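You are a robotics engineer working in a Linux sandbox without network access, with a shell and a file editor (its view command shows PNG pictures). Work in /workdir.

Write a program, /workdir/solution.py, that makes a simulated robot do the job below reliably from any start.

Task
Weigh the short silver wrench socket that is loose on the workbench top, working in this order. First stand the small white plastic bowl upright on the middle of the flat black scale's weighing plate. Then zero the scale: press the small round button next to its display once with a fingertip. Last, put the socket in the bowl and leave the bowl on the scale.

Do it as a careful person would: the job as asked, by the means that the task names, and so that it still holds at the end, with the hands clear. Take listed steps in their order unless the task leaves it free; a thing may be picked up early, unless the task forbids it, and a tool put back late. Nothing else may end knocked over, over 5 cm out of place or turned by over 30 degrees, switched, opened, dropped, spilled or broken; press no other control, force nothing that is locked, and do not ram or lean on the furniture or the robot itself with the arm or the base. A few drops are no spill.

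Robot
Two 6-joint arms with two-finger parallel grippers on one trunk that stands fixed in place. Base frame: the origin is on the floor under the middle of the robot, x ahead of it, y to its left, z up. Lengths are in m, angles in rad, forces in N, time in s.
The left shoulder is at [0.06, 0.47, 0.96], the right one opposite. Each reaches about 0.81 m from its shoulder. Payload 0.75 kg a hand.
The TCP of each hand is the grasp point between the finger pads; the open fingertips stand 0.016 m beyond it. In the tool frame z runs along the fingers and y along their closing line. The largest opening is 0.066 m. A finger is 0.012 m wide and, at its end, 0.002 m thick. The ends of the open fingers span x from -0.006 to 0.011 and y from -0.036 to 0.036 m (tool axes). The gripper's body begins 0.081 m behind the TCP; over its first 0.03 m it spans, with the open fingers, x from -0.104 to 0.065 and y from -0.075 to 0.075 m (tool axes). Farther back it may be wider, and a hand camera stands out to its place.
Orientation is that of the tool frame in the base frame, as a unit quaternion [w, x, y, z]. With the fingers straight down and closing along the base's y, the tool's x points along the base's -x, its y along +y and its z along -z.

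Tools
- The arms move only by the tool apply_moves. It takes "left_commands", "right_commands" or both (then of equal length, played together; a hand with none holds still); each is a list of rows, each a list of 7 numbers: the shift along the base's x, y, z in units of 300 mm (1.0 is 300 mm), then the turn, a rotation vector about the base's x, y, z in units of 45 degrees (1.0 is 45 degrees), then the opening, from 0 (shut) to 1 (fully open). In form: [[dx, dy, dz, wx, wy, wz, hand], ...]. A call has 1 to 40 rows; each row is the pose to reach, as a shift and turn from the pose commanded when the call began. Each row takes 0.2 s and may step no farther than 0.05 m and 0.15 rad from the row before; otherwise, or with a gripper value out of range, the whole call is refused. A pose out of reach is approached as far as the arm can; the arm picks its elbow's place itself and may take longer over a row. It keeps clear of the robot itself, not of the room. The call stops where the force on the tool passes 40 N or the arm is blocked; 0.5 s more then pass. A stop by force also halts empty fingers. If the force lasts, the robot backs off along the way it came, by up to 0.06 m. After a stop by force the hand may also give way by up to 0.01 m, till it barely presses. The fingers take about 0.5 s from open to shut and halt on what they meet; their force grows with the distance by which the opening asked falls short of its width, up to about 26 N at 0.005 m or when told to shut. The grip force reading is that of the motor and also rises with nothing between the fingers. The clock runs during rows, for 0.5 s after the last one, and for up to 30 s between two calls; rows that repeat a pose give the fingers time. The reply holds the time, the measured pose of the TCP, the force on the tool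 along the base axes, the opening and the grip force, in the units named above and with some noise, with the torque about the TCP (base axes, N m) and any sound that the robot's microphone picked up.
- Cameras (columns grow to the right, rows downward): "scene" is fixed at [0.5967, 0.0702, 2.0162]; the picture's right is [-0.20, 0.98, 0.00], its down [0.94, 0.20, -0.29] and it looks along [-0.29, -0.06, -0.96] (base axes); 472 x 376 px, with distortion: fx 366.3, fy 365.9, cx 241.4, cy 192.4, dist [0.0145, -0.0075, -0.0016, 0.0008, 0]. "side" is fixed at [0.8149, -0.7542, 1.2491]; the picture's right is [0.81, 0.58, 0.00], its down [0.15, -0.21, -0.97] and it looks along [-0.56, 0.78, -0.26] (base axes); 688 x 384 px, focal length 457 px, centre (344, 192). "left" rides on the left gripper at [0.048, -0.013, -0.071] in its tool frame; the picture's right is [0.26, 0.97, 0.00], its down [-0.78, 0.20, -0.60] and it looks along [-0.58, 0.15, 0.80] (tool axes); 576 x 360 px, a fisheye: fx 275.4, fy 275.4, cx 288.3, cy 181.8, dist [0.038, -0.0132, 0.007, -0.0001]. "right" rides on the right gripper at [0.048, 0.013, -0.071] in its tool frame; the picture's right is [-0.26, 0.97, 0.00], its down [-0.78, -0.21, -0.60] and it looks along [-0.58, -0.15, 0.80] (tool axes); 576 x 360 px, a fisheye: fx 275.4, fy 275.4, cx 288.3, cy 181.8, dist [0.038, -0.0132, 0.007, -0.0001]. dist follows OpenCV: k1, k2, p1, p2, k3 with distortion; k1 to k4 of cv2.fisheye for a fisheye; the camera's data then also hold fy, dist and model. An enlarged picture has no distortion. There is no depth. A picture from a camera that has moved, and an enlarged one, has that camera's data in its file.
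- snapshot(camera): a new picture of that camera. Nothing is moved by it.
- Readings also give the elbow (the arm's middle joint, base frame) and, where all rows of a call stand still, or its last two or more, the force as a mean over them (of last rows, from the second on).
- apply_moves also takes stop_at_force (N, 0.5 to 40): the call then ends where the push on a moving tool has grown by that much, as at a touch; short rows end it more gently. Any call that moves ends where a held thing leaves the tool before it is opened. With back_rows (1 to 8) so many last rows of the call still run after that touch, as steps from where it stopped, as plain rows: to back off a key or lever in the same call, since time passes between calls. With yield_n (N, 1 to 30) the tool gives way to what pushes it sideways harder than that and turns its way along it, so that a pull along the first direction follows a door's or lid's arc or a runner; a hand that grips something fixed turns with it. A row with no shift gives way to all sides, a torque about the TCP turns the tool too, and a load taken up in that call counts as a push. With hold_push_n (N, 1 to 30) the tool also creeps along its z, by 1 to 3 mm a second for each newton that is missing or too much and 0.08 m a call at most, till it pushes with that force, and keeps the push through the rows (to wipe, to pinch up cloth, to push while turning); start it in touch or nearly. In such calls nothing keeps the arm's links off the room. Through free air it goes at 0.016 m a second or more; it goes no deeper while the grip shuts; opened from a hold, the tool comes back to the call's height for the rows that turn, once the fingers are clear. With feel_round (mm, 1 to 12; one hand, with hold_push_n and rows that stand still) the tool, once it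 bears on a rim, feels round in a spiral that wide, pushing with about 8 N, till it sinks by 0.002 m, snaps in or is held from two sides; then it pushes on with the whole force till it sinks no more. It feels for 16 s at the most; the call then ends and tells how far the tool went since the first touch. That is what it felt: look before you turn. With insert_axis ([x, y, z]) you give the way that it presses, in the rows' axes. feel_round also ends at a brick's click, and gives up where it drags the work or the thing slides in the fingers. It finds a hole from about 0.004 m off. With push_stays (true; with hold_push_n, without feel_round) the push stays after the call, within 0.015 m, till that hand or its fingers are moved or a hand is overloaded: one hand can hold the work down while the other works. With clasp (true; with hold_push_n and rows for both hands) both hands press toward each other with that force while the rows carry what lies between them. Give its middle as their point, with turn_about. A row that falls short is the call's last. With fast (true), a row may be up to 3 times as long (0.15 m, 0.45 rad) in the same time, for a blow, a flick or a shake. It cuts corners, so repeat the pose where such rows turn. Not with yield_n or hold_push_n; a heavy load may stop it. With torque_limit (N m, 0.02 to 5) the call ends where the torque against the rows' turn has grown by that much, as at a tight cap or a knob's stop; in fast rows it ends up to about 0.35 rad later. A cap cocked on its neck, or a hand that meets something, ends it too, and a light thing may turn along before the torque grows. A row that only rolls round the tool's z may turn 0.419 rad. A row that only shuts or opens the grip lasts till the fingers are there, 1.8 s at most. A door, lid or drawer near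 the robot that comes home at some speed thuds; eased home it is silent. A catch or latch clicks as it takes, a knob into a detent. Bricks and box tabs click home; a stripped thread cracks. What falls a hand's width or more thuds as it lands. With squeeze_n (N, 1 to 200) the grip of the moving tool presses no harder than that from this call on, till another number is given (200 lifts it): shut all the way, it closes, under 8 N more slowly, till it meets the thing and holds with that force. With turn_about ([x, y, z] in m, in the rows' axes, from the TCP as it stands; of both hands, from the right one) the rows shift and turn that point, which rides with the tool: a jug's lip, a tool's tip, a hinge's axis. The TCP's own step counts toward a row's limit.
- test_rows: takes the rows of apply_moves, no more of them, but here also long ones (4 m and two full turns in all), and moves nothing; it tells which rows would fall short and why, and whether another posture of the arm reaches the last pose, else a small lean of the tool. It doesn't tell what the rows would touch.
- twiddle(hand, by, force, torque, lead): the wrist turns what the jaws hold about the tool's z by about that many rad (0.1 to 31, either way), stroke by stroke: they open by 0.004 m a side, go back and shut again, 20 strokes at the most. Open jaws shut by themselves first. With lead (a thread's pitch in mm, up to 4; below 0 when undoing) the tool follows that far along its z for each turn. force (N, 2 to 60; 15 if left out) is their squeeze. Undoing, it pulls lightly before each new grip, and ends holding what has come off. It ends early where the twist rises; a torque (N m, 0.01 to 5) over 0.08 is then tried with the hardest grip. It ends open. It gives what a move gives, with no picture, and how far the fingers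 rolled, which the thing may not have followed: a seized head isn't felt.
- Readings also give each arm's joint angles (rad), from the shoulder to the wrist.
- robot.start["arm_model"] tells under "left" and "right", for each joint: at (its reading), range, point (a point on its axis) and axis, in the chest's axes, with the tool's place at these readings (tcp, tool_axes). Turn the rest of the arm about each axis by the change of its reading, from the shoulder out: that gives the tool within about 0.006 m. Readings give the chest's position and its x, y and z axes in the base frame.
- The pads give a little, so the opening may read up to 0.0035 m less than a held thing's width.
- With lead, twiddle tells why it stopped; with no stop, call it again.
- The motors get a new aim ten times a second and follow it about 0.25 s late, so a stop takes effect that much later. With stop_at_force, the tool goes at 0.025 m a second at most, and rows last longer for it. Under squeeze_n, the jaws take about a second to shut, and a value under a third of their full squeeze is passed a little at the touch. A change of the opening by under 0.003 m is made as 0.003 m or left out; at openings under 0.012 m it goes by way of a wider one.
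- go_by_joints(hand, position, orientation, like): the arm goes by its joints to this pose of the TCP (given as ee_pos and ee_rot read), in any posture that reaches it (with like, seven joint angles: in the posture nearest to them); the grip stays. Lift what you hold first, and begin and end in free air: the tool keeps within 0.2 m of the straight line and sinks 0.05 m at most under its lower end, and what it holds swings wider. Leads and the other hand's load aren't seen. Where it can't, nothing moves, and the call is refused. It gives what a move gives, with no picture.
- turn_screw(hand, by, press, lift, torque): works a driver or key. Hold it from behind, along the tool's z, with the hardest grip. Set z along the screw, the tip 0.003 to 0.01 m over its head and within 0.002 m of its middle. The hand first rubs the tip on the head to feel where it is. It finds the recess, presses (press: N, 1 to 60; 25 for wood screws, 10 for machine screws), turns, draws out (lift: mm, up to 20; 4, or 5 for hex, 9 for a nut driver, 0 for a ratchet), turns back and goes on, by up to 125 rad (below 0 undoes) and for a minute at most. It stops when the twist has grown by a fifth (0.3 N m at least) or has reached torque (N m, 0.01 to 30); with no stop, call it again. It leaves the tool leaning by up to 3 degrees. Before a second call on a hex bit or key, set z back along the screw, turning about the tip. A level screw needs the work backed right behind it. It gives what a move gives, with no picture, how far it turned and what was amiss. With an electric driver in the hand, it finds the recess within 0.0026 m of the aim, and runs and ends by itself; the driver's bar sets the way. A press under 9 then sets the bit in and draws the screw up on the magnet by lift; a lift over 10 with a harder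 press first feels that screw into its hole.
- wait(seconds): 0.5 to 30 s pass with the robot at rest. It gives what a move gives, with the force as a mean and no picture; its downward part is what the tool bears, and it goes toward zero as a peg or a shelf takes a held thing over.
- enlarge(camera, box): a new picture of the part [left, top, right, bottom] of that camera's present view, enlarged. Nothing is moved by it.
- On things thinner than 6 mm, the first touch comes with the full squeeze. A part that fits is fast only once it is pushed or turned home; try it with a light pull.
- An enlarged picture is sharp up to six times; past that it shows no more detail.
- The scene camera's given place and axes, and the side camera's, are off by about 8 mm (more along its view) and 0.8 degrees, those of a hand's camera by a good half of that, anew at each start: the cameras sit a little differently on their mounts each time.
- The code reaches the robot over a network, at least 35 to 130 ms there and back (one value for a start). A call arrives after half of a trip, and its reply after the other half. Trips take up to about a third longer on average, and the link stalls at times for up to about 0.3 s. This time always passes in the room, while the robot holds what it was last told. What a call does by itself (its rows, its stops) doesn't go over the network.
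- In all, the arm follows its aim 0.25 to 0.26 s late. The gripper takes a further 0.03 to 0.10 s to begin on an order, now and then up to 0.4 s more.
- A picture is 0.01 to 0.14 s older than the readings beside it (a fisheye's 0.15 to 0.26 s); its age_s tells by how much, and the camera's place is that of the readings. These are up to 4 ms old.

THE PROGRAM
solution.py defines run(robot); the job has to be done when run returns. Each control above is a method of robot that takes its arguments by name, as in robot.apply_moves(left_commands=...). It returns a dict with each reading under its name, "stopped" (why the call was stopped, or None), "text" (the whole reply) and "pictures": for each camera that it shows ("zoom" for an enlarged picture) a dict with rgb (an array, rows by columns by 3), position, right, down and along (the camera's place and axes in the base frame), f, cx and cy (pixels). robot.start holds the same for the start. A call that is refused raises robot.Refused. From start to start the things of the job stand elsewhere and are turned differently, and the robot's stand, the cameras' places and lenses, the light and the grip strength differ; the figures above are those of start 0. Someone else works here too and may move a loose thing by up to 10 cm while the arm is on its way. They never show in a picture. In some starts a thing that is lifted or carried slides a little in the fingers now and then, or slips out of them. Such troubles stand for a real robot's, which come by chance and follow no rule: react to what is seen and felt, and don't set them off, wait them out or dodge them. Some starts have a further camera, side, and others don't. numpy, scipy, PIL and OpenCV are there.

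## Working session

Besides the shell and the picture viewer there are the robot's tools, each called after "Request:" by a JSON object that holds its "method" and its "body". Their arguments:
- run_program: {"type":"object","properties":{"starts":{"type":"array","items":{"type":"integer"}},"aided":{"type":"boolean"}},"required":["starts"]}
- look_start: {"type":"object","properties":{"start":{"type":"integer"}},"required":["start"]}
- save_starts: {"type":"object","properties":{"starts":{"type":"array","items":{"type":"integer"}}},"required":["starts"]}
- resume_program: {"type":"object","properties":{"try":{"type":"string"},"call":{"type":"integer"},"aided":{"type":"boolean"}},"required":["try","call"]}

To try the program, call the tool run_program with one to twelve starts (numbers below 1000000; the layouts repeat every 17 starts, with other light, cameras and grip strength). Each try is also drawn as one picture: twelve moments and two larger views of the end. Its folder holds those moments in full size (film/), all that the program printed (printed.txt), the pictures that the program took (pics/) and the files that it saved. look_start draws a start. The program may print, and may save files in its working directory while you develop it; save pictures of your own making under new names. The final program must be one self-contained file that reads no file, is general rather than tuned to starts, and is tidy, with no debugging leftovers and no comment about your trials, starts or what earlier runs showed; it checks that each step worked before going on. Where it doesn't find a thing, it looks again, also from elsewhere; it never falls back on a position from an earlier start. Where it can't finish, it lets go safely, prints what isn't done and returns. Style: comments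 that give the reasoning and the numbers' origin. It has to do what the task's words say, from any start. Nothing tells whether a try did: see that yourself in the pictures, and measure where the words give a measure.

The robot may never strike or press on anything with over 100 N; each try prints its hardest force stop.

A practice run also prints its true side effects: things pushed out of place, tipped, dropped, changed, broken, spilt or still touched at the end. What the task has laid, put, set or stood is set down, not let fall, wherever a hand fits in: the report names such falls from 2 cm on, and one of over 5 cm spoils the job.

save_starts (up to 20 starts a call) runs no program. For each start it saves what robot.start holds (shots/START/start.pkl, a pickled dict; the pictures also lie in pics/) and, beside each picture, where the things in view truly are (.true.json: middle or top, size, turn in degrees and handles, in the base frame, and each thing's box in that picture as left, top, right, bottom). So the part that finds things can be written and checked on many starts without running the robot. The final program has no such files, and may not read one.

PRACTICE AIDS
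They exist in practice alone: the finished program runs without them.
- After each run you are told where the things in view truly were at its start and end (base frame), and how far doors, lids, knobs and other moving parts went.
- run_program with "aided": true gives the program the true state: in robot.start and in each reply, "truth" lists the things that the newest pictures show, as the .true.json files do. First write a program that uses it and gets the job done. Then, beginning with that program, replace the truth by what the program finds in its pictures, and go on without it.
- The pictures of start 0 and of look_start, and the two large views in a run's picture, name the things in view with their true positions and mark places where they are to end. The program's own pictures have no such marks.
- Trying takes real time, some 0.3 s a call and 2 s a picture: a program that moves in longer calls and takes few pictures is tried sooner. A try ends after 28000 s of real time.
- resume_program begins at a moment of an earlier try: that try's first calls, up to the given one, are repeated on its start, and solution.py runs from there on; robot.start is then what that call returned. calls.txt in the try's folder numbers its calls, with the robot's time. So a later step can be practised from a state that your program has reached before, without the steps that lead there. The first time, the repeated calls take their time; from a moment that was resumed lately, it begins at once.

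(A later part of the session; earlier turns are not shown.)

```bash
cd /workdir/dev; cat p3_vision.py; cat p4_things.py
```

```text
# ----------------------------------------------------------------------------- seeing


class View:
    """A picture with its camera, and the parts of it that something is known to hide."""

    def __init__(self, picture, camera=None):
        self.rgb = picture["rgb"].astype(np.float32)
        self.camera = camera or self.given(picture)
        self.focal = np.array([picture["f"], picture.get("fy", picture["f"])], float)
        self.middle = np.array([picture["cx"], picture["cy"]], float) - PIXEL_ORIGIN
        self.model, self.dist = picture.get("model"), picture.get("dist")
        self.covers = []

    @staticmethod
    def given(picture):
        u, _, vt = np.linalg.svd(np.column_stack([picture[k] for k in ("right", "down", "along")]))
        return Pose(picture["position"], u @ vt)

    def project(self, points):
        v = self.camera.local(points)
        k = self.dist
        if self.model == "fisheye":
            r = np.hypot(v[..., 0], v[..., 1]) + 1e-12
            t = np.minimum(np.arctan2(r, v[..., 2]), 1.5)
            t2 = t * t
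            xy = v[..., :2] * (t * (1 + t2 * (k[0] + t2 * (k[1] + t2 * (k[2] + t2 * k[3])))) / r)[..., None]
        else:
            xy = v[..., :2] / np.maximum(v[..., 2:], 1e-4)
            if k is not None:
                x, y = np.clip(xy[..., 0], -1.3, 1.3), np.clip(xy[..., 1], -1.3, 1.3)
                r2 = x * x + y * y
                g = 1 + r2 * (k[0] + r2 * (k[1] + r2 * k[4]))
                xy = np.stack([x * g + 2 * k[2] * x * y + k[3] * (r2 + 2 * x * x),
                               y * g + k[2] * (r2 + 2 * y * y) + 2 * k[3] * x * y], -1)
        return xy * self.focal + self.middle

    def pixels_per_metre(self, point):
        return self.focal[0] / np.linalg.norm(point - self.camera.p)

    def directions(self, points):
        """Stereographic, so that a finger right beside the lens has a finite outline."""
        v = unit(self.camera.local(points))
        return 2 * v[..., :2] / np.maximum(1 + v[..., 2:], 0.3)

    def cover(self, points, margin=0.01):
        """Marks the outline of these points, and `margin` rad round it, as hidden."""
        sides = ConvexHull(self.directions(points)).equations
        self.covers.append(sides - [0, 0, margin])

    def sees(self, points):
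        uv = self.project(points)
        height, width = self.rgb.shape[:2]
        seen = np.all((uv > 2) & (uv < [width - 3, height - 3]), axis=-1)
        if self.model == "fisheye":   # its corners are black
            seen &= np.linalg.norm(uv - self.middle, axis=-1) < 0.53 * width
        if self.covers:
            s = self.directions(points)
            for sides in self.covers:
                near = seen.copy()
                for side in sides:
                    near &= s @ side[:2] + side[2] < 0
                seen &= ~near
        return seen

    def sample(self, uv, blur=0.0):
        rgb = cv2.GaussianBlur(self.rgb, (0, 0), blur) if blur > 0.4 else self.rgb
        uv = uv.astype(np.float32)
        return cv2.remap(rgb, uv[..., 0], uv[..., 1], cv2.INTER_LINEAR,
                         borderMode=cv2.BORDER_REPLICATE)

    def plane(self, frame, half, cell):
        """The picture laid on the xy plane of a frame (rows along x): colours, seen, points."""
        a, b = (cell * np.arange(-round(h / cell), round(h / cell) + 1) for h in half)
        points = frame.at(np.stack(np.broadcast_arrays(a[:, None], b[None, :], 0.0), -1))
        blur = 0.45 * cell * self.pixels_per_metre(frame.p)
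        return self.sample(self.project(points), blur), self.sees(points), points


PIXEL_ORIGIN = 0.5


class Edges:
    """Points of a thing's outlines in its own frame. The tangents run anticlockwise as seen;
    `colour` weighs the change of red, green and blue going outward (all zero: any change)."""

    def __init__(self, *parts):
        self.points = np.vstack([p[0] for p in parts])
        self.tangents = unit(np.vstack([p[1] for p in parts]))
        self.colour = np.vstack([np.broadcast_to(p[2], p[0].shape) for p in parts]).astype(float)
        self.part = np.concatenate([np.full(len(p[0]), k) for k, p in enumerate(parts)])
        self.any = ~self.colour.any(axis=1)


def circle(radius, z, count):
    a = 2 * np.pi * (np.arange(count) + 0.5) / count
    c, s = np.cos(a), np.sin(a)
    return np.column_stack([radius * c, radius * s, z + 0 * a]), np.column_stack([-s, c, 0 * a])


def strokes(corners, spacing, closed=True):
    """Points along straight sides, keeping off the corners."""
    corners = np.asarray(corners, float)
    points, tangents = [], []
    for a, b in list(zip(corners, np.roll(corners, -1, axis=0)))[:None if closed else -1]:
        count = max(1, round(np.linalg.norm(b - a) / spacing))
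        points.append(a + np.outer((np.arange(count) + 1) / (count + 1), b - a))
        tangents.append(np.tile(b - a, (count, 1)))
    return np.vstack(points), np.vstack(tangents)


def search(view, model, pose, half, cell, normal=None, turns=(0.0,), sizes=(1.0,), count=3):
    """Slides a model's outlines over a plane through `pose` and returns the best poses.
    The plane faces the camera unless `normal` is given; `sizes` try other distances."""
    eye = view.camera.p
    frame = Pose(pose.p, align(UP, eye - pose.p if normal is None else normal))

    def on_plane(points):
        p, e = frame.local(points), frame.local(eye)
        return (e + (p - e) * (e[2] / (e[2] - p[:, 2]))[:, None])[:, :2]

    tries = []
    for turn in turns:
        turned = Pose(pose.p, pose.R @ rot_z(turn))
        edges = model(turned.local(eye))
        at = on_plane(turned.at(edges.points))
        along = unit(on_plane(turned.at(edges.points + 1e-4 * edges.tangents)) - at)
        tries += [(turned, size, edges, np.rint(at * size / cell).astype(int),
                   along[:, ::-1] * [1, -1]) for size in sizes]
    pad = max(np.abs(t[3]).max() for t in tries) + 1
    rgb, seen, points = view.plane(frame, [h + pad * cell for h in half], cell)
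    log = cv2.GaussianBlur(np.log(rgb + 15), (0, 0), 0.8)
    slope = np.stack(np.gradient(log, axis=(0, 1)), 2)
    rows, columns = seen.shape[0] - 2 * pad, seen.shape[1] - 2 * pad
    maps = {}

    def agreement(colour, sector):
        """How well each cell looks like such an edge; hidden cells count as undecided."""
        key = (tuple(colour), sector)
        if key not in maps:
            n = np.array([np.cos(sector * np.pi / 12), np.sin(sector * np.pi / 12)], np.float32)
            if colour.any():
                g = slope @ colour.astype(np.float32)
                across, size = np.maximum(g @ n, 0), np.linalg.norm(g, axis=2)
            else:
                across = np.linalg.norm(np.einsum("ijkc,k->ijc", slope, n), axis=2) / 1.5
                size = np.linalg.norm(slope, axis=(2, 3)) / 1.5
            maps[key] = np.where(seen, (across / (size + 1e-6)) ** 4 * size / (size + 0.04), 0.25)
        return maps[key]

    found = []
    for turned, size, edges, at, outward in tries:
        score = np.zeros((rows, columns), np.float32)
        sectors = np.rint(np.arctan2(outward[:, 1], outward[:, 0]) * 12 / np.pi).astype(int) % 24
        for (i, j), colour, sector in zip(at + pad, edges.colour, sectors):
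            score += agreement(colour, sector)[i:i + rows, j:j + columns]
        peaks = np.argwhere(score == ndimage.maximum_filter(score, 5))
        for i, j in peaks[np.argsort(-score[tuple(peaks.T)])[:count]]:
            p = points[i + pad, j + pad]
            found.append((score[i, j] / len(at), p, Pose(eye + (p - eye) / size, turned.R)))
    best = []
    for score, p, candidate in sorted(found, key=lambda f: -f[0]):
        if all(np.linalg.norm(p - other) > 2.5 * cell for other, _ in best):
            best.append((p, candidate))
    return [candidate for _, candidate in best[:count]]


class Fit:
    """A model's pose drawn onto the edges of a picture.
    seen: the share of its outlines in view; match: the share of those that lie on an edge."""

    def __init__(self, view, model, pose, reach, tolerance, spread=(0.02, 0.05), expected=None):
        """reach, tolerance: how far off an edge may be at first and at last (m).
        spread: how far place and axes are thought to lie from `expected` (m, rad)."""
        self.pose, self.seen, self.match = pose, 0.0, 0.0
        expected = expected or pose
        prior = 1 / np.concatenate([np.broadcast_to(s, 3) for s in spread])
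        for span in np.r_[np.geomspace(reach, 2.5 * tolerance, 5), 2.5 * tolerance]:
            edges = model(self.pose.local(view.camera.p))
            density = view.pixels_per_metre(self.pose.p)
            found = self.measure(view, edges, max(span * density, 2.5))
            if found is None:
                return
            keep, target, outward, strength = found
            points = edges.points[keep]
            slack = max(span / 2.5 * density, 0.8)
            for _ in range(3):
                world = self.pose.at(points)
                uv = view.project(world)
                miss = np.sum((target - uv) * outward, axis=1)
                by_place = np.column_stack([np.sum((view.project(world + 1e-5 * e) - uv) * outward, 1)
                                            for e in np.eye(3)]) / 1e-5
                jacobian = np.hstack([by_place, np.cross(world - self.pose.p, by_place)])
                weight = np.sqrt(strength) / (1 + (miss / slack) ** 2) / slack
                off = np.r_[expected.p - self.pose.p, rot_vector(expected.R @ self.pose.R.T)]
                system = np.vstack([jacobian * weight[:, None], np.diag(prior)])
                step = np.linalg.lstsq(system, np.r_[miss * weight, off * prior], rcond=None)[0]
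                self.pose = Pose(self.pose.p + step[:3], rot(step[3:]) @ self.pose.R)
        miss = np.sum((target - view.project(self.pose.at(points))) * outward, axis=1)
        hits = (np.abs(miss) < slack) & (strength > 0.35)
        self.seen, self.match = float(keep.mean()), float(hits.mean())
        self.hits = np.bincount(edges.part[keep], hits, edges.part.max() + 1) / np.maximum(
            np.bincount(edges.part, minlength=edges.part.max() + 1), 1)
        self.error = np.sqrt(np.diag(np.linalg.inv(system.T @ system)))
        self.marks = (target, hits, miss, points, edges.part[keep])

    def measure(self, view, edges, span):
        """For each point in view, the likeliest edge within `span` pixels across the outline."""
        world = self.pose.at(edges.points)
        keep = view.sees(world)
        if keep.sum() < 10:
            return None
        uv = view.project(world[keep])
        along = unit(view.project(self.pose.at(edges.points + 1e-4 * edges.tangents)[keep]) - uv)
        outward = along[:, ::-1] * [-1, 1]
        steps = np.arange(-np.ceil(span) - 3, np.ceil(span) + 3.1, 0.5)
        lines = uv[:, None] + steps[None, :, None] * outward[:, None]
        profile = sum(view.sample(lines + k * along[:, None]) for k in (-1.2, 0, 1.2)) / 3
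        slope = 2 * ndimage.gaussian_filter1d(profile, 1.6, axis=1, order=1)
        slope /= profile.mean(axis=1, keepdims=True) + 15
        answer = np.where(edges.any[keep, None], np.linalg.norm(slope, axis=2) / 1.5,
                          np.einsum("nsc,nc->ns", slope, edges.colour[keep]))
        inner = answer[:, 1:-1]
        peaks = (inner >= answer[:, :-2]) & (inner > answer[:, 2:]) & (np.abs(steps[1:-1]) <= span)
        liking = np.sqrt(np.maximum(inner, 0)) * np.exp(-0.5 * (steps[1:-1] / span) ** 2) * peaks
        k, n = liking.argmax(axis=1) + 1, np.arange(len(uv))
        before, at, after = answer[n, k - 1], answer[n, k], answer[n, k + 1]
        between = np.clip(0.5 * (after - before) / np.maximum(2 * at - before - after, 1e-9), -1, 1)
        at = np.where(liking.max(axis=1) > 0, at, 0)
        return (keep, uv + (steps[k] + 0.5 * between)[:, None] * outward, outward,
                at ** 2 / (at ** 2 + 0.03 ** 2))

    @property
    def score(self):
        return self.match * np.sqrt(self.seen)


# ----------------------------------------------------------------------------- the things
# Sizes in metres, measured in enlarged pictures.

# The scale's frame: middle of its top, x from the display toward the weighing plate.
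SCALE_HALF, SCALE_CORNER, SCALE_HEIGHT = np.array([0.11, 0.085]), 0.016, 0.018
DISPLAY, DISPLAY_HALF = np.array([-0.086, 0.0, 0.0005]), np.array([0.012, 0.030])
BUTTON = np.array([-0.086, -0.0545, 0.003])
PLATE = np.array([0.018, 0.0, 0.0])     # the middle of what the display's strip leaves free
# The bowl's and the socket's frames: middle of the top, z up.
RIM, FOOT, BOWL_HEIGHT, BOWL_FLOOR = 0.065, 0.043, 0.076, 0.004
WALL_LEAN = np.arctan2(RIM - FOOT, BOWL_HEIGHT)
SOCKET_RADIUS, SOCKET_HEIGHT, HEXAGON = 0.013, 0.028, 0.0099

ANY = (0, 0, 0)
DARKER = (-0.33, -0.34, -0.33)
LESS_BLUE = (0, 0, -1)      # wood, the red caddy and the black plate all have little blue
WARMER = (1, 0, -0.7)        # wood beside the plate, but not the gleam on the plate's bevel


def scale_outline():
    x, y = SCALE_HALF
    c, d = SCALE_CORNER, 0.293 * SCALE_CORNER
    sides = [strokes([a, b], 0.011, closed=False) for a, b in (
        ([x, c - y, 0], [x, y - c, 0]), ([x - c, y, 0], [c - x, y, 0]),
        ([-x, y - c, 0], [-x, c - y, 0]), ([c - x, -y, 0], [x - c, -y, 0]))]
    signs = np.array([[1, 1, 0], [-1, 1, 0], [-1, -1, 0], [1, -1, 0]])
    sides.append((signs * [x - d, y - d, 0], np.cross(UP, signs)))
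    outline = np.vstack([s[0] for s in sides]) - 0.002 * UP, np.vstack([s[1] for s in sides])
    display = strokes(DISPLAY + signs * [*DISPLAY_HALF, 0], 0.005)
    return Edges((*outline, WARMER), (*display, DARKER))


SCALE_EDGES = scale_outline()


def scale_model(eye):
    return SCALE_EDGES


def bowl_model(eye):
    """The rim and, where the camera sees the wall from outside, the wall's outline."""
    rim, along = circle(RIM, 0, 72)
    limit = (RIM + eye[2] * np.tan(WALL_LEAN)) / max(flat(eye), 1e-6)
    outside = unit(rim) @ unit([eye[0], eye[1], 0]) > limit
    parts = [(rim[~outside], along[~outside], LESS_BLUE)]
    if outside.sum() > 3:
        parts.append((rim[outside], along[outside], ANY))
        for sign in (-1, 1):
            side = rot_z(bearing(eye) + sign * np.arccos(np.clip(limit, -1, 1)))[:, 0]
            ends = [RIM * side, FOOT * side - BOWL_HEIGHT * UP]
            parts.append((*strokes(ends[::-sign], 0.009, closed=False), LESS_BLUE))
    return Edges(*parts)


def socket_model(eye):
    """The top face as a bright ring; its hexagon is near enough to a circle."""
    return Edges((*circle(SOCKET_RADIUS, 0, 24), DARKER),
                 (*circle(0.91 * HEXAGON, 0, 18), np.negative(DARKER)))


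BOWL_POINTS = np.vstack([circle(RIM, 0, 24)[0], circle(FOOT, -BOWL_HEIGHT, 24)[0]])
SOCKET_POINTS = np.vstack([circle(SOCKET_RADIUS, z, 12)[0] for z in (0, -SOCKET_HEIGHT)])


class Kind:
    """A thing to look for: its model, radius and height, and how closely its outline is known."""

    def __init__(self, name, model, radius, height, tolerance, turns=(0.0,)):
        self.name, self.model, self.radius, self.height = name, model, radius, height
        self.tolerance, self.turns = tolerance, turns

    def locate(self, view, guess, half, tilt=0.02, depth=0.02, match=0.75, seen=0.35):
        """The best fit within `half` of a guess, whose tilt (rad) and height (m) may be off
        by about so much. None unless that share of the outline is seen and matches."""
        share = depth / np.linalg.norm(guess.p - view.camera.p)
        sizes = 1 + share * np.linspace(-1, 1, 2 * int(share / 0.04 + 0.5) + 1) if share > 0.02 else [1]
        cell = max(1.5 * self.tolerance, 0.8 / view.pixels_per_metre(guess.p), half / 90)
        fits = [Fit(view, self.model, pose, 5 * self.tolerance, self.tolerance, (max(depth, 0.01), tilt))
                for pose in search(view, self.model, guess, (half, half), cell, UP, self.turns, sizes, 5)]
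        fits = [fit for fit in fits if fit.match >= match and fit.seen >= seen]
        return max(fits, key=lambda fit: fit.score).pose if fits else None


SCALE = Kind("scale", scale_model, 0.14, SCALE_HEIGHT, 0.0012, (-0.05, 0.0, 0.05))
BOWL = Kind("bowl", bowl_model, RIM, BOWL_HEIGHT, 0.0015)
SOCKET = Kind("socket", socket_model, SOCKET_RADIUS, SOCKET_HEIGHT, 0.0006)


def shows_zero(view, scale):
    """Whether the display reads "0 g"; None where it cannot be read."""
    rgb, seen, _ = view.plane(Pose(scale.at(DISPLAY), scale.R), DISPLAY_HALF - 0.0015, 0.0004)
    grey = rgb.mean(axis=2)
    ink = grey < 0.5 * (np.percentile(grey, 75) + np.percentile(grey, 2))
    columns, count = ndimage.label(ink.sum(axis=0) >= 4)
    if not seen.all() or not 0.05 < ink.mean() < 0.45 or count < 2:
        return None
    digits = ink[:, np.argmax(columns == 2):]      # the "g" comes first, seen from the right
    rows, columns = (np.flatnonzero(digits.sum(axis=k) >= 3) for k in (1, 0))
    if len(rows) == 0 or len(columns) == 0:
        return None
    digits = digits[rows[0]:rows[-1] + 1, columns[0]:columns[-1] + 1]
    height, width = digits.shape
    # A lone nought is narrower than high, with a hollow through most of its height.
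    hollow = not digits[height // 4:height - height // 4, width // 2].any()
    return bool(0.5 * height < width < 0.9 * height and hollow)


# The hand in its tool frame. A finger's sections from its end back: z, least and most x,
# and how far its inner and outer face stand out from the opening.
FINGER = np.array([[0.016, -0.0012, 0.0083, 0.0, 0.003], [-0.02, -0.0139, 0.0161, 0.0033, 0.0173],
                   [-0.033, -0.023, 0.021, 0.005, 0.025], [-0.043, -0.027, 0.030, 0.006, 0.028],
                   [-0.052, -0.029, 0.030, 0.007, 0.030], [-0.058, -0.021, 0.021, 0.007, 0.030],
                   [-0.074, -0.021, 0.021, 0.007, 0.030]])
TIP = np.array([0.0035, 0.0, 0.016])    # the middle of the shut fingers' end


def finger_corners(sections, width, sign):
    return np.array([[[x, sign * (width / 2 + y), z] for x in (least, most) for y in (inner, outer)]
                     for z, least, most, inner, outer in sections])


def finger_model(width):
    """The ends of the open fingers as the hand's camera sees them."""
    parts = []
    for sign in (-1, 1):
        corners = finger_corners(FINGER[:2], width, sign)
        for line in (corners[:, 3], corners[:, 0], corners[0, [0, 2]]):
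            parts.append((*strokes(line, 0.0016, closed=False), ANY))
    edges = Edges(*parts)
    return lambda eye: edges



def hand_points(side, width):
    """Points 4 mm apart on those edges of a hand that can meet something first."""
    camera = 0.015 if side == "right" else -0.015
    wires = [finger_corners(FINGER, width, sign)[:, k] for sign in (-1, 1) for k in (1, 3)]
    wires += [[[x, -0.078, z], [x, 0.078, z]] for x in (-0.019, 0, 0.019) for z in (-0.074, -0.102)]
    wires += [[[x, -0.03, -0.098], [x, 0.03, -0.098]] for x in (-0.036, 0.036)]
    wires += [[[0.02, y, -0.084], [0.046, y, -0.081], [0.057, y, -0.071], [0.068, y, -0.083]]
              for y in (camera - 0.008, camera + 0.008)]        # the hand's camera
    wires += [[[-0.037, y, -0.118], [-0.06, y, -0.12], [-0.105, y, -0.099], [-0.115, y, -0.122]]
              for y in (-0.028, 0, 0.028)]                      # the box on the back of the hand
    return np.vstack([np.vstack([wire, strokes(wire, 0.004, closed=False)[0]]) for wire in wires])
```

```bash
cd /workdir/dev; cat p5_room.py; cat p6_job.py
```

```text
# ----------------------------------------------------------------------------- the room

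# Where things are looked for: the part of a standing-height bench that the arms can reach.
REACHABLE, REACHABLE_HALF = np.array([0.55, 0.0, 0.9]), (0.3, 0.65)
CADDY_WALL, CADDY_HANDLE = 0.11, 0.19   # heights of the red tool caddy, the one tall neighbour
CLUTTER = 0.035                         # hammers, pliers and the socket are lower than this


class Room:
    """Where things are, as the scene camera has it. Its frame is the frame of the survey."""

    def __init__(self, robot):
        self.robot = robot
        self.hands = [Hand(robot, side, self) for side in ("left", "right")]
        self.whole = View(robot.start["pictures"]["scene"])
        self.scale = self.bowl = self.caddy = None
        self.bench = REACHABLE[2]

    def view(self, about=None, half=None):
        """A new picture from above: all of it, or enlarged to `half` metres round a point."""
        if about is None:
            view = self.whole = View(self.robot.snapshot(camera="scene")["pictures"]["scene"])
        else:
            limit = np.array(self.whole.rgb.shape[1::-1])
            size = min(2 * half * self.whole.pixels_per_metre(about), limit.min())
            corner = np.clip(self.whole.project(about) - size / 2, 0, limit - size)
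            box = [int(v) for v in (*corner, *(corner + size))]
            view = View(self.robot.enlarge(camera="scene", box=box)["pictures"]["zoom"])
        for hand in self.hands:
            hand.hide(view)
        return view

    def on_scale(self, point, margin=0.0):
        return self.scale is not None and np.all(
            np.abs(self.scale.local(point)[:2]) < SCALE_HALF + margin)

    def top(self, kind, point):
        """How high the top of such a thing is when it stands there."""
        return self.bench + kind.height + (
            SCALE_HEIGHT if kind is not SCALE and self.on_scale(point) else 0.0)

    def stood(self, kind, pose, eye):
        """Size tells distance to a few per cent only, so a thing is slid along the line of
        sight until it stands upright on what is under it."""
        p = eye + (pose.p - eye) * (self.top(kind, pose.p) - eye[2]) / (pose.p[2] - eye[2])
        return Pose(p, rot_z(bearing(pose.R[:, 0])))

    def check(self, kind, guess, half=0.03):
        """A close look for a thing round a guess."""
        view = self.view(guess.p, kind.radius + half + 0.02)
        return kind.locate(view, guess, half)

    def find(self, kind, guess=None):
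        """Looks where the thing was, and then at the likeliest places of the whole bench."""
        pose = guess and self.check(kind, guess)
        if pose is None:
            view = self.view()
            turns = np.radians(np.arange(0, 360, 10)) if kind is SCALE else (0.0,)
            sizes = (0.94, 1.0, 1.06) if kind is SCALE else (1.0,)
            middle = Pose([*REACHABLE[:2], self.bench + kind.height])
            cell = np.clip(kind.radius / 20, 0.002, 0.006)
            for guess in search(view, kind.model, middle, REACHABLE_HALF, cell, UP, turns, sizes, 4):
                pose = self.check(kind, guess, 0.015)
                if pose is not None:
                    break
        if pose is None:
            return None
        if kind is SCALE and self.scale is None:
            self.bench = pose.p[2] - SCALE_HEIGHT
        return self.stood(kind, pose, self.whole.camera.p)

    def map_caddy(self):
        """The caddy's footprint is what looks red both at bench height and at its wall's top."""
        view, red, anywhere = self.view(), True, False
        for height in (0.0, CADDY_WALL):
            rgb, seen, points = view.plane(Pose([*REACHABLE[:2], self.bench + height]), (0.5, 0.8), 0.005)
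            r, g, b = np.moveaxis(rgb, 2, 0)
            here = seen & (r > 1.8 * g + 15) & (g - b < 0.2 * (r - b))     # redder than any wood
            here = ndimage.binary_fill_holes(ndimage.binary_closing(here, iterations=3))
            red, anywhere = red & (here | ~seen), anywhere | here
        parts, count = ndimage.label(ndimage.binary_opening(red & anywhere, iterations=4))
        if count:
            cells = points[parts == 1 + np.argmax(np.bincount(parts.ravel())[1:])][:, :2]
            self.caddy = ConvexHull(cells).equations

    def gap(self, points, clutter=0.0):
        """How far each point is from the bench, the scale, the caddy and the standing bowl."""
        height = points[..., 2] - self.bench
        gap = height - clutter
        if self.scale is not None:
            p = self.scale.local(points)
            gap = np.minimum(gap, np.maximum((np.abs(p[..., :2]) - SCALE_HALF).max(-1), p[..., 2]))
        if self.caddy is not None:
            outside = (points[..., :2] @ self.caddy[:, :2].T + self.caddy[:, 2]).max(-1)
            gap = np.minimum(gap, np.maximum(outside, height - CADDY_WALL))
            gap = np.minimum(gap, np.maximum(outside + 0.07, height - CADDY_HANDLE))
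        if self.bowl is not None:
            gap = np.minimum(gap, wall_gap(self.bowl.local(points)))
        return gap


def wall_gap(points):
    """The distance of points in the bowl's frame from its wall, which is 3 mm thick."""
    p = np.stack([np.hypot(points[..., 0], points[..., 1]) - RIM + 0.0015, points[..., 2]], -1)
    wall = np.array([FOOT - RIM, -BOWL_HEIGHT])
    along = np.clip(p @ wall / (wall @ wall), 0, 1)
    return np.linalg.norm(p - along[..., None] * wall, axis=-1) - 0.0015


class Hand(Arm):
    """An arm with its camera, its shape and what it holds."""

    def __init__(self, robot, side, room):
        super().__init__(robot, side)
        self.room = room
        self.mount = None               # the camera in the tool frame
        self.load = np.empty((0, 3))    # points of the held thing in the tool frame
        self.origin = None              # where that was gripped

    def points(self, width=None):
        width = max(self.width, self.opening) if width is None else width
        return np.vstack([hand_points(self.side, width), self.load])

    def hide(self, view):
        """Marks what this arm hides from the scene camera."""
        tool, q = self.pose, self.inverse(self.read)
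        points = hand_points(self.side, self.width)
        for part in (points[:, 0] > -0.04, (points[:, 0] < -0.03) & (points[:, 2] < -0.08)):
            view.cover(tool.at(points[part]))
        base = self.shoulder + self.shift
        elbow = base + self.upper * (rot_z(q[0]) @ rot_y(-q[1]))[:, 0]
        links = [base, elbow, base + self.wrist(tool), tool.at([0, 0, -0.12])]
        ball = 0.04 * unit(list(itertools.product((-1, 1), repeat=3)))
        for a, b in zip(links, links[1:]):
            view.cover(np.vstack([a + ball, b + ball]))

    def picture(self):
        self.take(self.robot.wait(seconds=0.5))     # the picture lags the arm by a quarter second
        return self.robot.snapshot(camera=self.side)["pictures"][self.side]

    def calibrate(self, picture):
        """The camera sits up to a centimetre off its given place; the open fingers show where."""
        given = self.read.inverse() @ View.given(picture)
        view, model, tool = View(picture, given), finger_model(self.width), Pose([0, 0, 0])
        guesses = search(view, model, tool, (0.014, 0.014), 0.0007, sizes=np.linspace(0.86, 1.14, 8), count=5)
        fit = max((Fit(view, model, guess, 0.002, 0.0004, (0.005, 0.008), tool) for guess in guesses),
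                  key=lambda fit: fit.score)
        self.mount = fit.pose.inverse() @ given
        return fit.match > 0.85

    def view(self):
        view = View(self.picture(), None)
        view.camera = self.pose @ self.mount
        for sign in (-1, 1):
            corners = self.pose.at(finger_corners(FINGER, self.width, sign))
            for section in zip(corners, corners[1:]):
                view.cover(np.vstack(section), 0.02)
        return view

    def adjust(self, seen, known, kind):
        """Takes the difference between a thing as this hand saw it and as it is known to stand
        for the hand's own error. Of round things only the tilt counts; the socket is too small."""
        turn = (known.R @ seen.R.T if kind is SCALE
                else align(seen.R[:, 2], known.R[:, 2]) if kind is BOWL else np.eye(3))
        tool = self.pose.p
        self.skew = turn @ self.skew
        self.shift = self.shift + known.p - (tool + turn @ (seen.p - tool))

    def clearance(self, pose, width=None):
        return float(self.room.gap(pose.at(self.points(width))).min())

    def travel(self, goal, step=0.035):
        """To a pose by the joints' direct way, lifted to the lowest level that keeps 3 cm
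        clear of everything; near the ends it keeps what clearance they have."""
        start, points = self.pose, self.points()
        first, last = self.joints(start), self.joints(goal)
        direct = [self.to_true(self.forward(q)) for q in np.linspace(first, last, 25)]
        direct[0], direct[-1] = start, goal

        def gaps(path):
            return np.array([self.room.gap(pose.at(points), CLUTTER).min() for pose in path])

        ends = gaps([start, goal])
        for level in min(start.p[2], goal.p[2]) + np.arange(0, 0.3, 0.015):
            path = [start, *(self.above(pose, max(0.0, level - pose.p[2])) for pose in direct), goal]
            wanted = np.min([np.full(len(path), 0.03)] + [
                gap + 0.4 * np.array([flat(pose.p - end.p) for pose in path])
                for gap, end in zip(ends, (start, goal))], axis=0)
            if np.all(gaps(path) > wanted - 0.003):
                return self.glide(path, step)
        raise Trouble(f"the {self.side} arm has no clear way")

    def park(self, outward=0.0):
        """High up in front of its own shoulder, out of the scene camera's way."""
        heading = outward * np.sign(self.shoulder[1])
        goal = self.to_true(Pose(self.shoulder + rot_z(heading) @ [0.2, 0, 0.2], leaning(heading, 0)))
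        if self.pose.distance(goal) > 0.03:
            self.travel(goal)


# ----------------------------------------------------------------------------- the job

# The fingers' inner faces spread by 5 degrees. The bowl hangs against the inner one,
# so it stays level if the hand leans by that much more than the wall.
PINCH_LEAN, PINCH_DEPTH = WALL_LEAN + np.radians(5), 0.018
EMPTY = 0.0006     # shut fingers read 0; on the bowl's wall, 1.5 to 5 mm
CENTRED = 0.010     # the plate leaves 27 mm round the bowl's foot; a third of that counts as middle


def pinch(around, along, sign):
    """A hand's pose in the bowl's frame when it pinches the rim at the bearing `around`,
    leaning by `along` in the rim's direction, with its camera to one side or the other."""
    out, forward, _ = rot_z(around).T
    closing = sign * (np.cos(PINCH_LEAN) * out - np.sin(PINCH_LEAN) * UP)
    fingers = np.sin(along) * forward - np.cos(along) * (np.sin(PINCH_LEAN) * out + np.cos(PINCH_LEAN) * UP)
    R = np.column_stack([np.cross(closing, fingers), closing, fingers])
    tip = (RIM - 0.0015) * out - PINCH_DEPTH * (np.sin(WALL_LEAN) * out + np.cos(WALL_LEAN) * UP)
    return Pose(tip - R @ TIP, R)


def backed(pose, by):
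    return pose.shifted(-by * pose.R[:, 2])


def cheapest(options, what):
    """Of (cost, ...) options, all but the cost of the cheapest."""
    best = min(options, key=lambda option: option[0], default=None)
    if best is None:
        raise Trouble(f"no hand can {what}")
    return best[1:]


class Job:
    def __init__(self, robot):
        self.room = Room(robot)
        self.hands = self.room.hands
        self.robot = robot
        self.socket = None

    # ---- looking

    def survey(self):
        for hand in self.hands:
            good = hand.width > 0.06 and hand.calibrate(self.robot.start["pictures"][hand.side])
            hand.opening = FULL_OPENING
            for outward in (0.0, -0.4, 0.4):
                hand.park(outward)
                good = good or hand.calibrate(hand.picture())
                if good:
                    break
            hand.park()
        self.room.scale = self.find(SCALE, None)
        self.room.map_caddy()

    def find(self, kind, guess):
        pose = self.room.find(kind, guess)
        if pose is None:
            for hand in self.hands:
                hand.park(0.6)
            pose = self.room.find(kind, guess)
        if pose is None:
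            raise Trouble(f"the {kind.name} is not to be seen")
        return pose

    def sight(self, hand, kind, known, half):
        """Looks at a thing with the hand's camera, and corrects the hand by it."""
        view = hand.view()
        if kind is not BOWL and self.room.bowl is not None:
            view.cover(self.room.bowl.at(BOWL_POINTS), 0.04)
        seen = kind.locate(view, known, half, tilt=0.06, depth=0.4 * half)
        if seen is None:
            raise Trouble(f"the {kind.name} is not where it was")
        hand.adjust(seen, known, kind)
        return view

    # ---- first step: the bowl onto the plate

    def on_plate(self, hand, taken):
        """The bowl's pose on the plate, turned with the arm that brings it from `taken`."""
        p = self.room.scale.at(PLATE) + BOWL_HEIGHT * UP
        return Pose(p, rot_z(bearing(p - hand.shoulder) - bearing(taken.p - hand.shoulder)) @ taken.R)

    def pinches(self, hands, bowl, like=None):
        for hand in hands:
            stand = self.on_plate(hand, bowl)
            points = hand_points(hand.side, 0.05)
            for around, along, sign in itertools.product(
                    np.radians(np.arange(0, 360, 15)), np.radians(np.arange(-40, 41, 10)), (-1, 1)):
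                grasp = pinch(around, along, sign)
                take, leave = bowl @ grasp, stand @ grasp
                if not all(hand.reaches(pose) for pose in (leave, take, backed(take, 0.08))):
                    continue
                if min(self.room.gap(pose.at(points)).min() for pose in (take, leave)) < 0.006:
                    continue
                # Upright fingers hold best, and the camera sees most from the high side.
                cost = 3 * abs(along) - take.R[2, 0] + hand.strain(take) + hand.strain(leave)
                yield cost + (10 * take.distance(like) if like else 0), hand, take

    def carry_bowl(self, bowl):
        room = self.room
        hand, take = cheapest(self.pinches(self.hands, bowl), "carry the bowl to the plate")
        hand.opening = FULL_OPENING
        hand.travel(backed(take, 0.08))
        self.sight(hand, BOWL, bowl, 0.05)
        hand, take = cheapest(self.pinches([hand], bowl, take), "carry the bowl to the plate")
        hand.opening = 0.055
        hand.line(backed(take, 0.04))
        self.sight(hand, BOWL, bowl, 0.02)
        hand.line(take, 0.008)
        hand.settle(take, 0.003)
        hand.grip(0.0)
        if not EMPTY < hand.width < 0.009:
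            raise Trouble("the fingers missed the bowl's rim")
        held, stand = hand.pose.inverse() @ bowl, self.on_plate(hand, bowl)
        hand.load, hand.origin, room.bowl = held.at(BOWL_POINTS), hand.pose, None

        hand.line(hand.above(hand.pose, 0.035), 0.008)
        held = self.in_hand(hand, BOWL, held)
        hand.travel(hand.above(stand @ held.inverse(), 0.02), 0.025)
        held = self.in_hand(hand, BOWL, held)
        leave = stand @ held.inverse()
        hand.line(leave.shifted(0.008 * UP), 0.006)
        hand.settle(leave.shifted(0.008 * UP))
        hand.line(leave.shifted(-0.002 * UP), 0.004, touching=True)
        room.bowl = stand
        self.release(hand, 0.03)
        hand.line(backed(hand.pose, 0.06))
        hand.opening = FULL_OPENING
        hand.park()

    def in_hand(self, hand, kind, held):
        """How the thing lies in the fingers now: it may have slid."""
        view = hand.view()
        if hand.width < EMPTY:
            raise Trouble(f"the {kind.name} slipped out")
        seen = kind.locate(view, hand.pose @ held, 0.015, tilt=0.08, depth=0.008, match=0.7, seen=0.25)
        if seen is not None:
            held = hand.pose.inverse() @ seen
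        hand.load = held.at(BOWL_POINTS if kind is BOWL else SOCKET_POINTS)
        return held

    def release(self, hand, opening):
        hand.load, hand.origin = np.empty((0, 3)), None
        hand.grip(opening)

    def off_centre(self):
        return flat(self.room.bowl.p - self.room.scale.at(PLATE))

    def stand_bowl(self):
        room = self.room
        for _ in range(4):
            room.scale = self.find(SCALE, room.scale)
            room.bowl = self.find(BOWL, room.bowl)
            if self.off_centre() < CENTRED:
                return
            self.carry_bowl(room.bowl)
        raise Trouble("the bowl does not come to stand in the middle of the plate")

    # ---- second step: the button

    def presses(self):
        scale = self.room.scale
        button = scale.at(BUTTON)
        for hand in self.hands:
            heading, points = bearing(button - hand.shoulder), hand_points(hand.side, 0.0)
            for lean, turn in itertools.product(np.radians(np.arange(5, 46, 5)),
                                                np.radians(np.arange(-180, 180, 15))):
                # With no turn the camera is outside the display's edge and reads it.
                R = leaning(heading, lean, heading - bearing(scale.R[:, 0]) + turn)
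                press = Pose(button - R @ TIP, R)
                if (hand.reaches(press) and hand.reaches(hand.above(press, 0.06))
                        and self.room.gap(press.at(points[points[:, 2] < -0.01])).min() > 0.012):
                    yield 2 * lean + abs(turn) + hand.strain(press), hand, press

    def zero_scale(self):
        room = self.room
        hand, press = cheapest(self.presses(), "reach the button")
        hand.opening = 0.0
        hand.travel(hand.above(press, 0.06))
        self.sight(hand, SCALE, room.scale, 0.05)
        for depth in (0.005, 0.008, 0.011):
            hand.line(press.shifted(0.02 * UP))
            if shows_zero(self.sight(hand, SCALE, room.scale, 0.015), room.scale):
                break
            hand.line(press.shifted(0.007 * UP), 0.005)
            hand.settle(press.shifted(0.007 * UP))
            # The button travels 2 mm; the arm's give turns the rest into some 1.7 N a millimetre.
            hand.line(press.shifted(-depth * UP), 0.004, touching=True)
            hand.line(press.shifted(0.03 * UP), 0.008)
            if shows_zero(self.sight(hand, SCALE, room.scale, 0.015), room.scale) is not False:
                break
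        else:
            raise Trouble("the display does not go to zero")
        hand.line(hand.above(hand.pose, 0.04))
        hand.opening = FULL_OPENING
        hand.park()

    # ---- third step: the socket into the bowl

    def grasps(self, hand, socket, overlap=0.012):
        heading, points = bearing(socket.p - hand.shoulder), hand_points(hand.side, 0.05)
        for lean, roll in itertools.product(np.radians(np.arange(5, 46, 5)),
                                            np.radians(np.arange(-90, 91, 15))):
            R = leaning(heading, lean, roll)
            take = Pose(socket.p - (overlap - 0.003) * UP - R @ (TIP - [0, 0, 0.003]), R)
            if hand.reaches(take) and self.room.gap(take.at(points[points[:, 2] < 0])).min() > 0.01:
                yield 2 * abs(lean - 0.25) + abs(roll) + hand.strain(take), hand, take

    def drops(self, hand, load):
        """Ways to hold the socket in the bowl. The farther the bowl, the more the hand must
        lean to reach it, and the sooner it meets the rim."""
        bowl = self.room.bowl
        heading, points = bearing(bowl.p - hand.shoulder), hand_points(hand.side, 0.034)
        floor = bowl.at([0, 0, BOWL_FLOOR - BOWL_HEIGHT])
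        for lean, ahead in itertools.product(np.radians(np.arange(10, 47, 2)), np.arange(0, 0.021, 0.005)):
            R = leaning(heading, lean)
            turned = load @ R.T
            foot = np.r_[turned.mean(axis=0)[:2], turned[:, 2].min()]
            for fall in np.arange(0, 0.045, 0.002):
                pose = Pose(floor + ahead * rot_z(heading)[:, 0] + fall * UP - foot, R)
                if not hand.reaches(pose):
                    break
                gap = self.room.gap(pose.at(points)).min()
                if gap > 0.004:
                    yield fall + 0.5 * max(0.0, 0.01 - gap) + 0.05 * ahead + 0.002 * hand.strain(pose), pose, fall
                    if gap > 0.01:
                        break

    def take_socket(self, hand, take, socket):
        hand.opening = FULL_OPENING
        hand.travel(hand.above(backed(take, 0.04), 0.04))
        self.sight(hand, SOCKET, socket, 0.04)
        hand.line(hand.above(backed(take, 0.02), 0.012))
        self.sight(hand, SOCKET, socket, 0.015)
        hand.opening = 0.05
        hand.line(take, 0.006)
        hand.settle(take)
        hand.grip(0.0)
        if not 0.018 < hand.width < 0.036:
            raise Trouble("the fingers missed the socket")
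        held = hand.pose.inverse() @ socket
        hand.load, hand.origin = held.at(SOCKET_POINTS), hand.pose
        hand.line(hand.above(hand.pose, 0.02), 0.008)
        return self.in_hand(hand, SOCKET, held)

    def put_socket(self, hand, held):
        room = self.room
        leave, fall = cheapest(self.drops(hand, hand.load), "reach into the bowl")
        hand.travel(hand.above(leave, BOWL_HEIGHT + 0.015 - fall), 0.03)
        self.sight(hand, BOWL, room.bowl, 0.04)
        self.in_hand(hand, SOCKET, held)
        leave, fall = cheapest(self.drops(hand, hand.load), "reach into the bowl")
        hand.line(hand.above(leave, 0.015), 0.01)
        hand.settle(hand.above(leave, 0.015))
        hand.line(leave, 0.004, touching=True)
        self.release(hand, hand.width + 0.008)
        hand.line(hand.above(hand.pose, 0.09), 0.01)
        hand.opening = FULL_OPENING
        hand.park()

    def weigh_socket(self):
        socket = self.socket = self.find(SOCKET, self.socket)
        hand, take = cheapest(itertools.chain(*(self.grasps(hand, socket) for hand in self.hands)),
                              "reach the socket")
        self.put_socket(hand, self.take_socket(hand, take, socket))

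    # ---- keeping order

    def retire(self):
        """Sets down what a hand still holds where it was taken, and clears the hands away."""
        for hand in self.hands:
            if hand.origin is not None and hand.width > EMPTY:
                hand.travel(hand.above(hand.origin, 0.02))
                hand.line(hand.origin, 0.005, touching=True)
            if hand.pose.p[2] < self.room.bench + 0.15:
                self.release(hand, min(hand.width + 0.02, FULL_OPENING))
                hand.line(hand.above(hand.pose, 0.06))
            self.release(hand, FULL_OPENING)
            hand.park()

    def insist(self, step, tries=4):
        for _ in range(tries - 1):
            try:
                return step()
            except Trouble as trouble:
                print(f"Trying again: {trouble}.")
                self.retire()
        return step()


def run(robot):
    job = Job(robot)
    steps = [("finding the scale", job.survey), ("standing the bowl on the scale", job.stand_bowl),
             ("zeroing the scale", job.zero_scale), ("putting the socket in the bowl", job.weigh_socket)]
    for done, (_, step) in enumerate(steps):
        try:
            job.insist(step)
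        except (Trouble, robot.Refused) as trouble:
            print(f"Not done: {', '.join(name for name, _ in steps[done:])} ({trouble}).")
            job.retire()
            return
    print("Done: the socket is in the bowl on the zeroed scale.")
```

```bash
cd /workdir/dev; cat dbg.py; cat lib.py; cat /workdir/mont.py; ls /workdir /workdir/runs
```

```text
# ---- DEV WRAPPER
import pickle, traceback, time, os
_OUT=open('log.txt','w'); _T={}; _N=[0]; _clock=[0]; _VIEWS=[]
np.set_printoptions(linewidth=200,suppress=True,precision=1)
def say(*a): _OUT.write('%5.1f '%_clock[0]+' '.join(str(x) for x in a)+'\n'); _OUT.flush()
_print=print
def print(*a): say('PRINT',*a); _print(*a)
class _R:
    def __init__(s,r): s.r=r; s.start=r.start; s.Refused=r.Refused; s.note(r.start)
    def note(s,d):
        for t in d.get('truth') or []: _T[t['name']]=t
        _clock[0]=d.get('clock',_clock[0])
    def __getattr__(s,n):
        f=getattr(s.r,n)
        def g(**k):
            d=f(**k); s.note(d); _N[0]+=1
            if d.get('stopped') or 'short' in d['text'] or 'sound' in d['text']: say('CALL',_N[0],n,d.get('stopped'),[l for l in d['text'].split('\n') if 'short' in l or 'sound' in l])
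            for p in (d.get('pictures') or {}).values(): p['call']=_N[0]; p['truth']=dict(_T); _VIEWS.append(p)
            return d
        return g
def _truth(kind):
    t=_T.get({'bowl':'plastic bowl','socket':'socket','scale':'parts scale'}[kind.name])
    return None if t is None else (np.array(t['centre'])+[0,0,kind.height/2],t.get('tilt'))
_fits=[]; _Fi=Fit.__init__
def _fi(s,*a,**k): _Fi(s,*a,**k); _fits.append(s)
Fit.__init__=_fi
_loc=Kind.locate; _LOC=[]
def _locate(s,view,guess,half,*a,**k):
    del _fits[:]; r=_loc(s,view,guess,half,*a,**k); t=_truth(s)
    F=sorted(_fits,key=lambda f:-f.score); f=next((f for f in F if f.pose is r),F[0])
    say('  locate#%d'%_N[0],s.name,'hand' if view.model=='fisheye' else 'scene','OK' if r else 'NONE','seen %.2f match %.2f'%(f.seen,f.match),'-guess',(f.pose.p-guess.p)*1e3,'tilt %.1f'%np.degrees(angle(f.pose.R[:,2],UP)),*(('-true',(f.pose.p-t[0])*1e3,t[1]) if t else ()))
    im=view.rgb[:,:,::-1].astype(np.uint8).copy()
    if hasattr(f,'marks'):
        for p,h in zip(view.project(f.pose.at(f.marks[3])),f.marks[1]): cv2.circle(im,tuple(np.rint(p*8).astype(int).tolist()),10,(0,255,0) if h else (0,0,255),-1,cv2.LINE_AA,3)
    cv2.imwrite('fit_%03d_%s.jpg'%(_N[0],s.name),im)
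    _LOC.append(dict(call=_N[0],kind=s.name,camera=(view.camera.p,view.camera.R),covers=list(view.covers),guess=(guess.p,guess.R),half=half,a=a,k=k,found=r and (r.p,r.R)))
    return r
Kind.locate=_locate
def _wrap(c,n,after):
    f=getattr(c,n)
    def g(s,*a,**k):
        r=f(s,*a,**k); after(s,r,*a,**k); return r
    setattr(c,n,g)
def _qd(s,g):
    q=s.joints(g); return 'lean %.0f bend %.2f'%(np.degrees(angle(g.R[:,2],-UP)),q[2])
_wrap(Arm,'glide',lambda s,r,p,step,touching=False: say('  move#%d'%_N[0],s.side[0],'to',p[-1].p*1e3,_qd(s,p[-1]),'err',(s.pose.p-p[-1].p)*1e3,'top %.3f'%max(x.p[2] for x in p),'F',s.force,'w %.4f'%s.width))
_wrap(Arm,'settle',lambda s,r,g,*a: say('  settle',(s.pose.p-g.p)*1e3))
_wrap(Arm,'grip',lambda s,r,o: say('  grip',o,s.width))
_wrap(Hand,'calibrate',lambda s,r,p: say('calib',s.side,r,'%.2f'%max(f.match for f in _fits[-5:])))
_wrap(Hand,'adjust',lambda s,r,*a: say('  adjust',s.side[0],s.shift*1e3,np.degrees(rot_vector(s.skew))))
_wrap(Room,'find',lambda s,r,k,g=None: say('find',k.name,r and r.p*1e3))
_wrap(Room,'map_caddy',lambda s,r: say('caddy',s.caddy is not None and (s.scale.p[:2]@s.caddy[:,:2].T+s.caddy[:,2]).max()*1e3))
_wrap(Job,'off_centre',lambda s,r: say('off centre %.1f'%(r*1e3),(s.room.bowl.p-s.room.scale.at(PLATE))[:2]*1e3))
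_sz=shows_zero
def shows_zero(v,s): r=_sz(v,s); say('  zero?',r); return r
_ch=cheapest
def cheapest(o,w):
    t=time.time(); r=_ch(o,w); say('plan',w,[x.side if isinstance(x,Hand) else round(float(x),4) for x in r if not isinstance(x,Pose)],'%.1fs'%(time.time()-t)); return r
_run=run
def run(robot):
    try: _run(_R(robot))
    except Exception: print(traceback.format_exc())
    say('END',_N[0],'calls',len(_VIEWS),'pictures')
    pickle.dump((_VIEWS,_LOC),open('views.pkl','wb'))
import pickle,sys,json,glob
sys.path.insert(0,'/workdir')
from mont import mont
for f in ('p1_geom','p2_arm','p3_vision','p4_things','p5_room','p6_job'): exec(open(f'/workdir/dev/{f}.py').read())
np.set_printoptions(linewidth=200,suppress=True,precision=1)
def start(s): return pickle.load(open(f'/workdir/shots/{s}/start.pkl','rb'))
def truth(s):
    T={}
    for f in glob.glob(f'/workdir/shots/{s}/pics/*.true.json'):
        for t in json.load(open(f))['things']: T[t['name']]=t
    return T
def readpose(d,side):
    w,x,y,z=d[side+'_ee_rot']; return Pose(d[side+'_ee_pos'],Rotation.from_quat([x,y,z,w]).as_matrix())
def draw(view,fits,k=1,crop=None):
    im=cv2.resize(view.rgb[:,:,::-1].astype(np.uint8),None,fx=k,fy=k,interpolation=cv2.INTER_CUBIC)
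    for f in fits:
        if not hasattr(f,'marks'): continue
        uv=view.project(f.pose.at(f.marks[3]))
        for p,h in zip(uv,f.marks[1]): cv2.circle(im,tuple(np.rint(((p+0.5)*k-0.5)*8).astype(int).tolist()),10,(0,255,0) if h else (0,0,255),-1,cv2.LINE_AA,3)
    return im
def calibrate(d,side):
    P=d['pictures'][side]; cam=readpose(d,side).inverse()@View.given(P); v=View(P,cam); m=finger_model(d[side+'_width'])
    c=search(v,m,Pose([0,0,0]),(0.012,0.012),0.0007,sizes=(0.88,0.92,0.96,1,1.04,1.08,1.12),count=4)
    f=max((Fit(v,m,p,0.002,0.0004,(0.005,0.008),Pose([0,0,0])) for p in c),key=lambda f:f.score)
    return f.pose.inverse()@cam
def cover_fingers(v,tool,w):
    for sign in (-1,1):
        c=finger_corners(FINGER,w,sign)
        for k in range(len(c)-1): v.cover(tool.at(c[k:k+2].reshape(-1,3)),0.02)
import cv2, numpy as np, sys
def mont(ims, cols, out=None, labels=None, scale=1):
    ims=[cv2.imread(i) if isinstance(i,str) else i for i in ims]
    ims=[cv2.cvtColor(i,cv2.COLOR_GRAY2BGR) if i.ndim==2 else i for i in ims]
    if scale!=1: ims=[cv2.resize(i,None,fx=scale,fy=scale,interpolation=cv2.INTER_AREA if scale<1 else cv2.INTER_CUBIC) for i in ims]
    h=max(i.shape[0] for i in ims); w=max(i.shape[1] for i in ims)
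    rows=(len(ims)+cols-1)//cols
    M=np.zeros((rows*h,cols*w,3),np.uint8)
    for k,i in enumerate(ims):
        r,c=divmod(k,cols); M[r*h:r*h+i.shape[0],c*w:c*w+i.shape[1]]=i
        if labels: cv2.putText(M,str(labels[k]),(c*w+3,r*h+14),0,0.45,(0,255,255),1)
    if out: cv2.imwrite(out,M)
    return M
if __name__=='__main__':
    cols=int(sys.argv[2]); sc=float(sys.argv[3]); f=sys.argv[4:]
    mont(f,cols,sys.argv[1],[x.split('/')[-3][-9:]+' '+x.split('/')[-1] if x.count('/')>=2 else x for x in f],sc)
/workdir:
dev
m.png
m1.png
m2.png
m_scene0.png
m_scene1.png
mont.py
pics
runs
shots
solution.py
start0
summ.py

/workdir/runs:
002_start0
003_start0
004_start0
004_start2
005_start0
006_start1
006_start6
007_start0
007_start5
008_start0
009_start1
009_start2
009_start3
009_start4
009_start5
009_start7
010_start5
```

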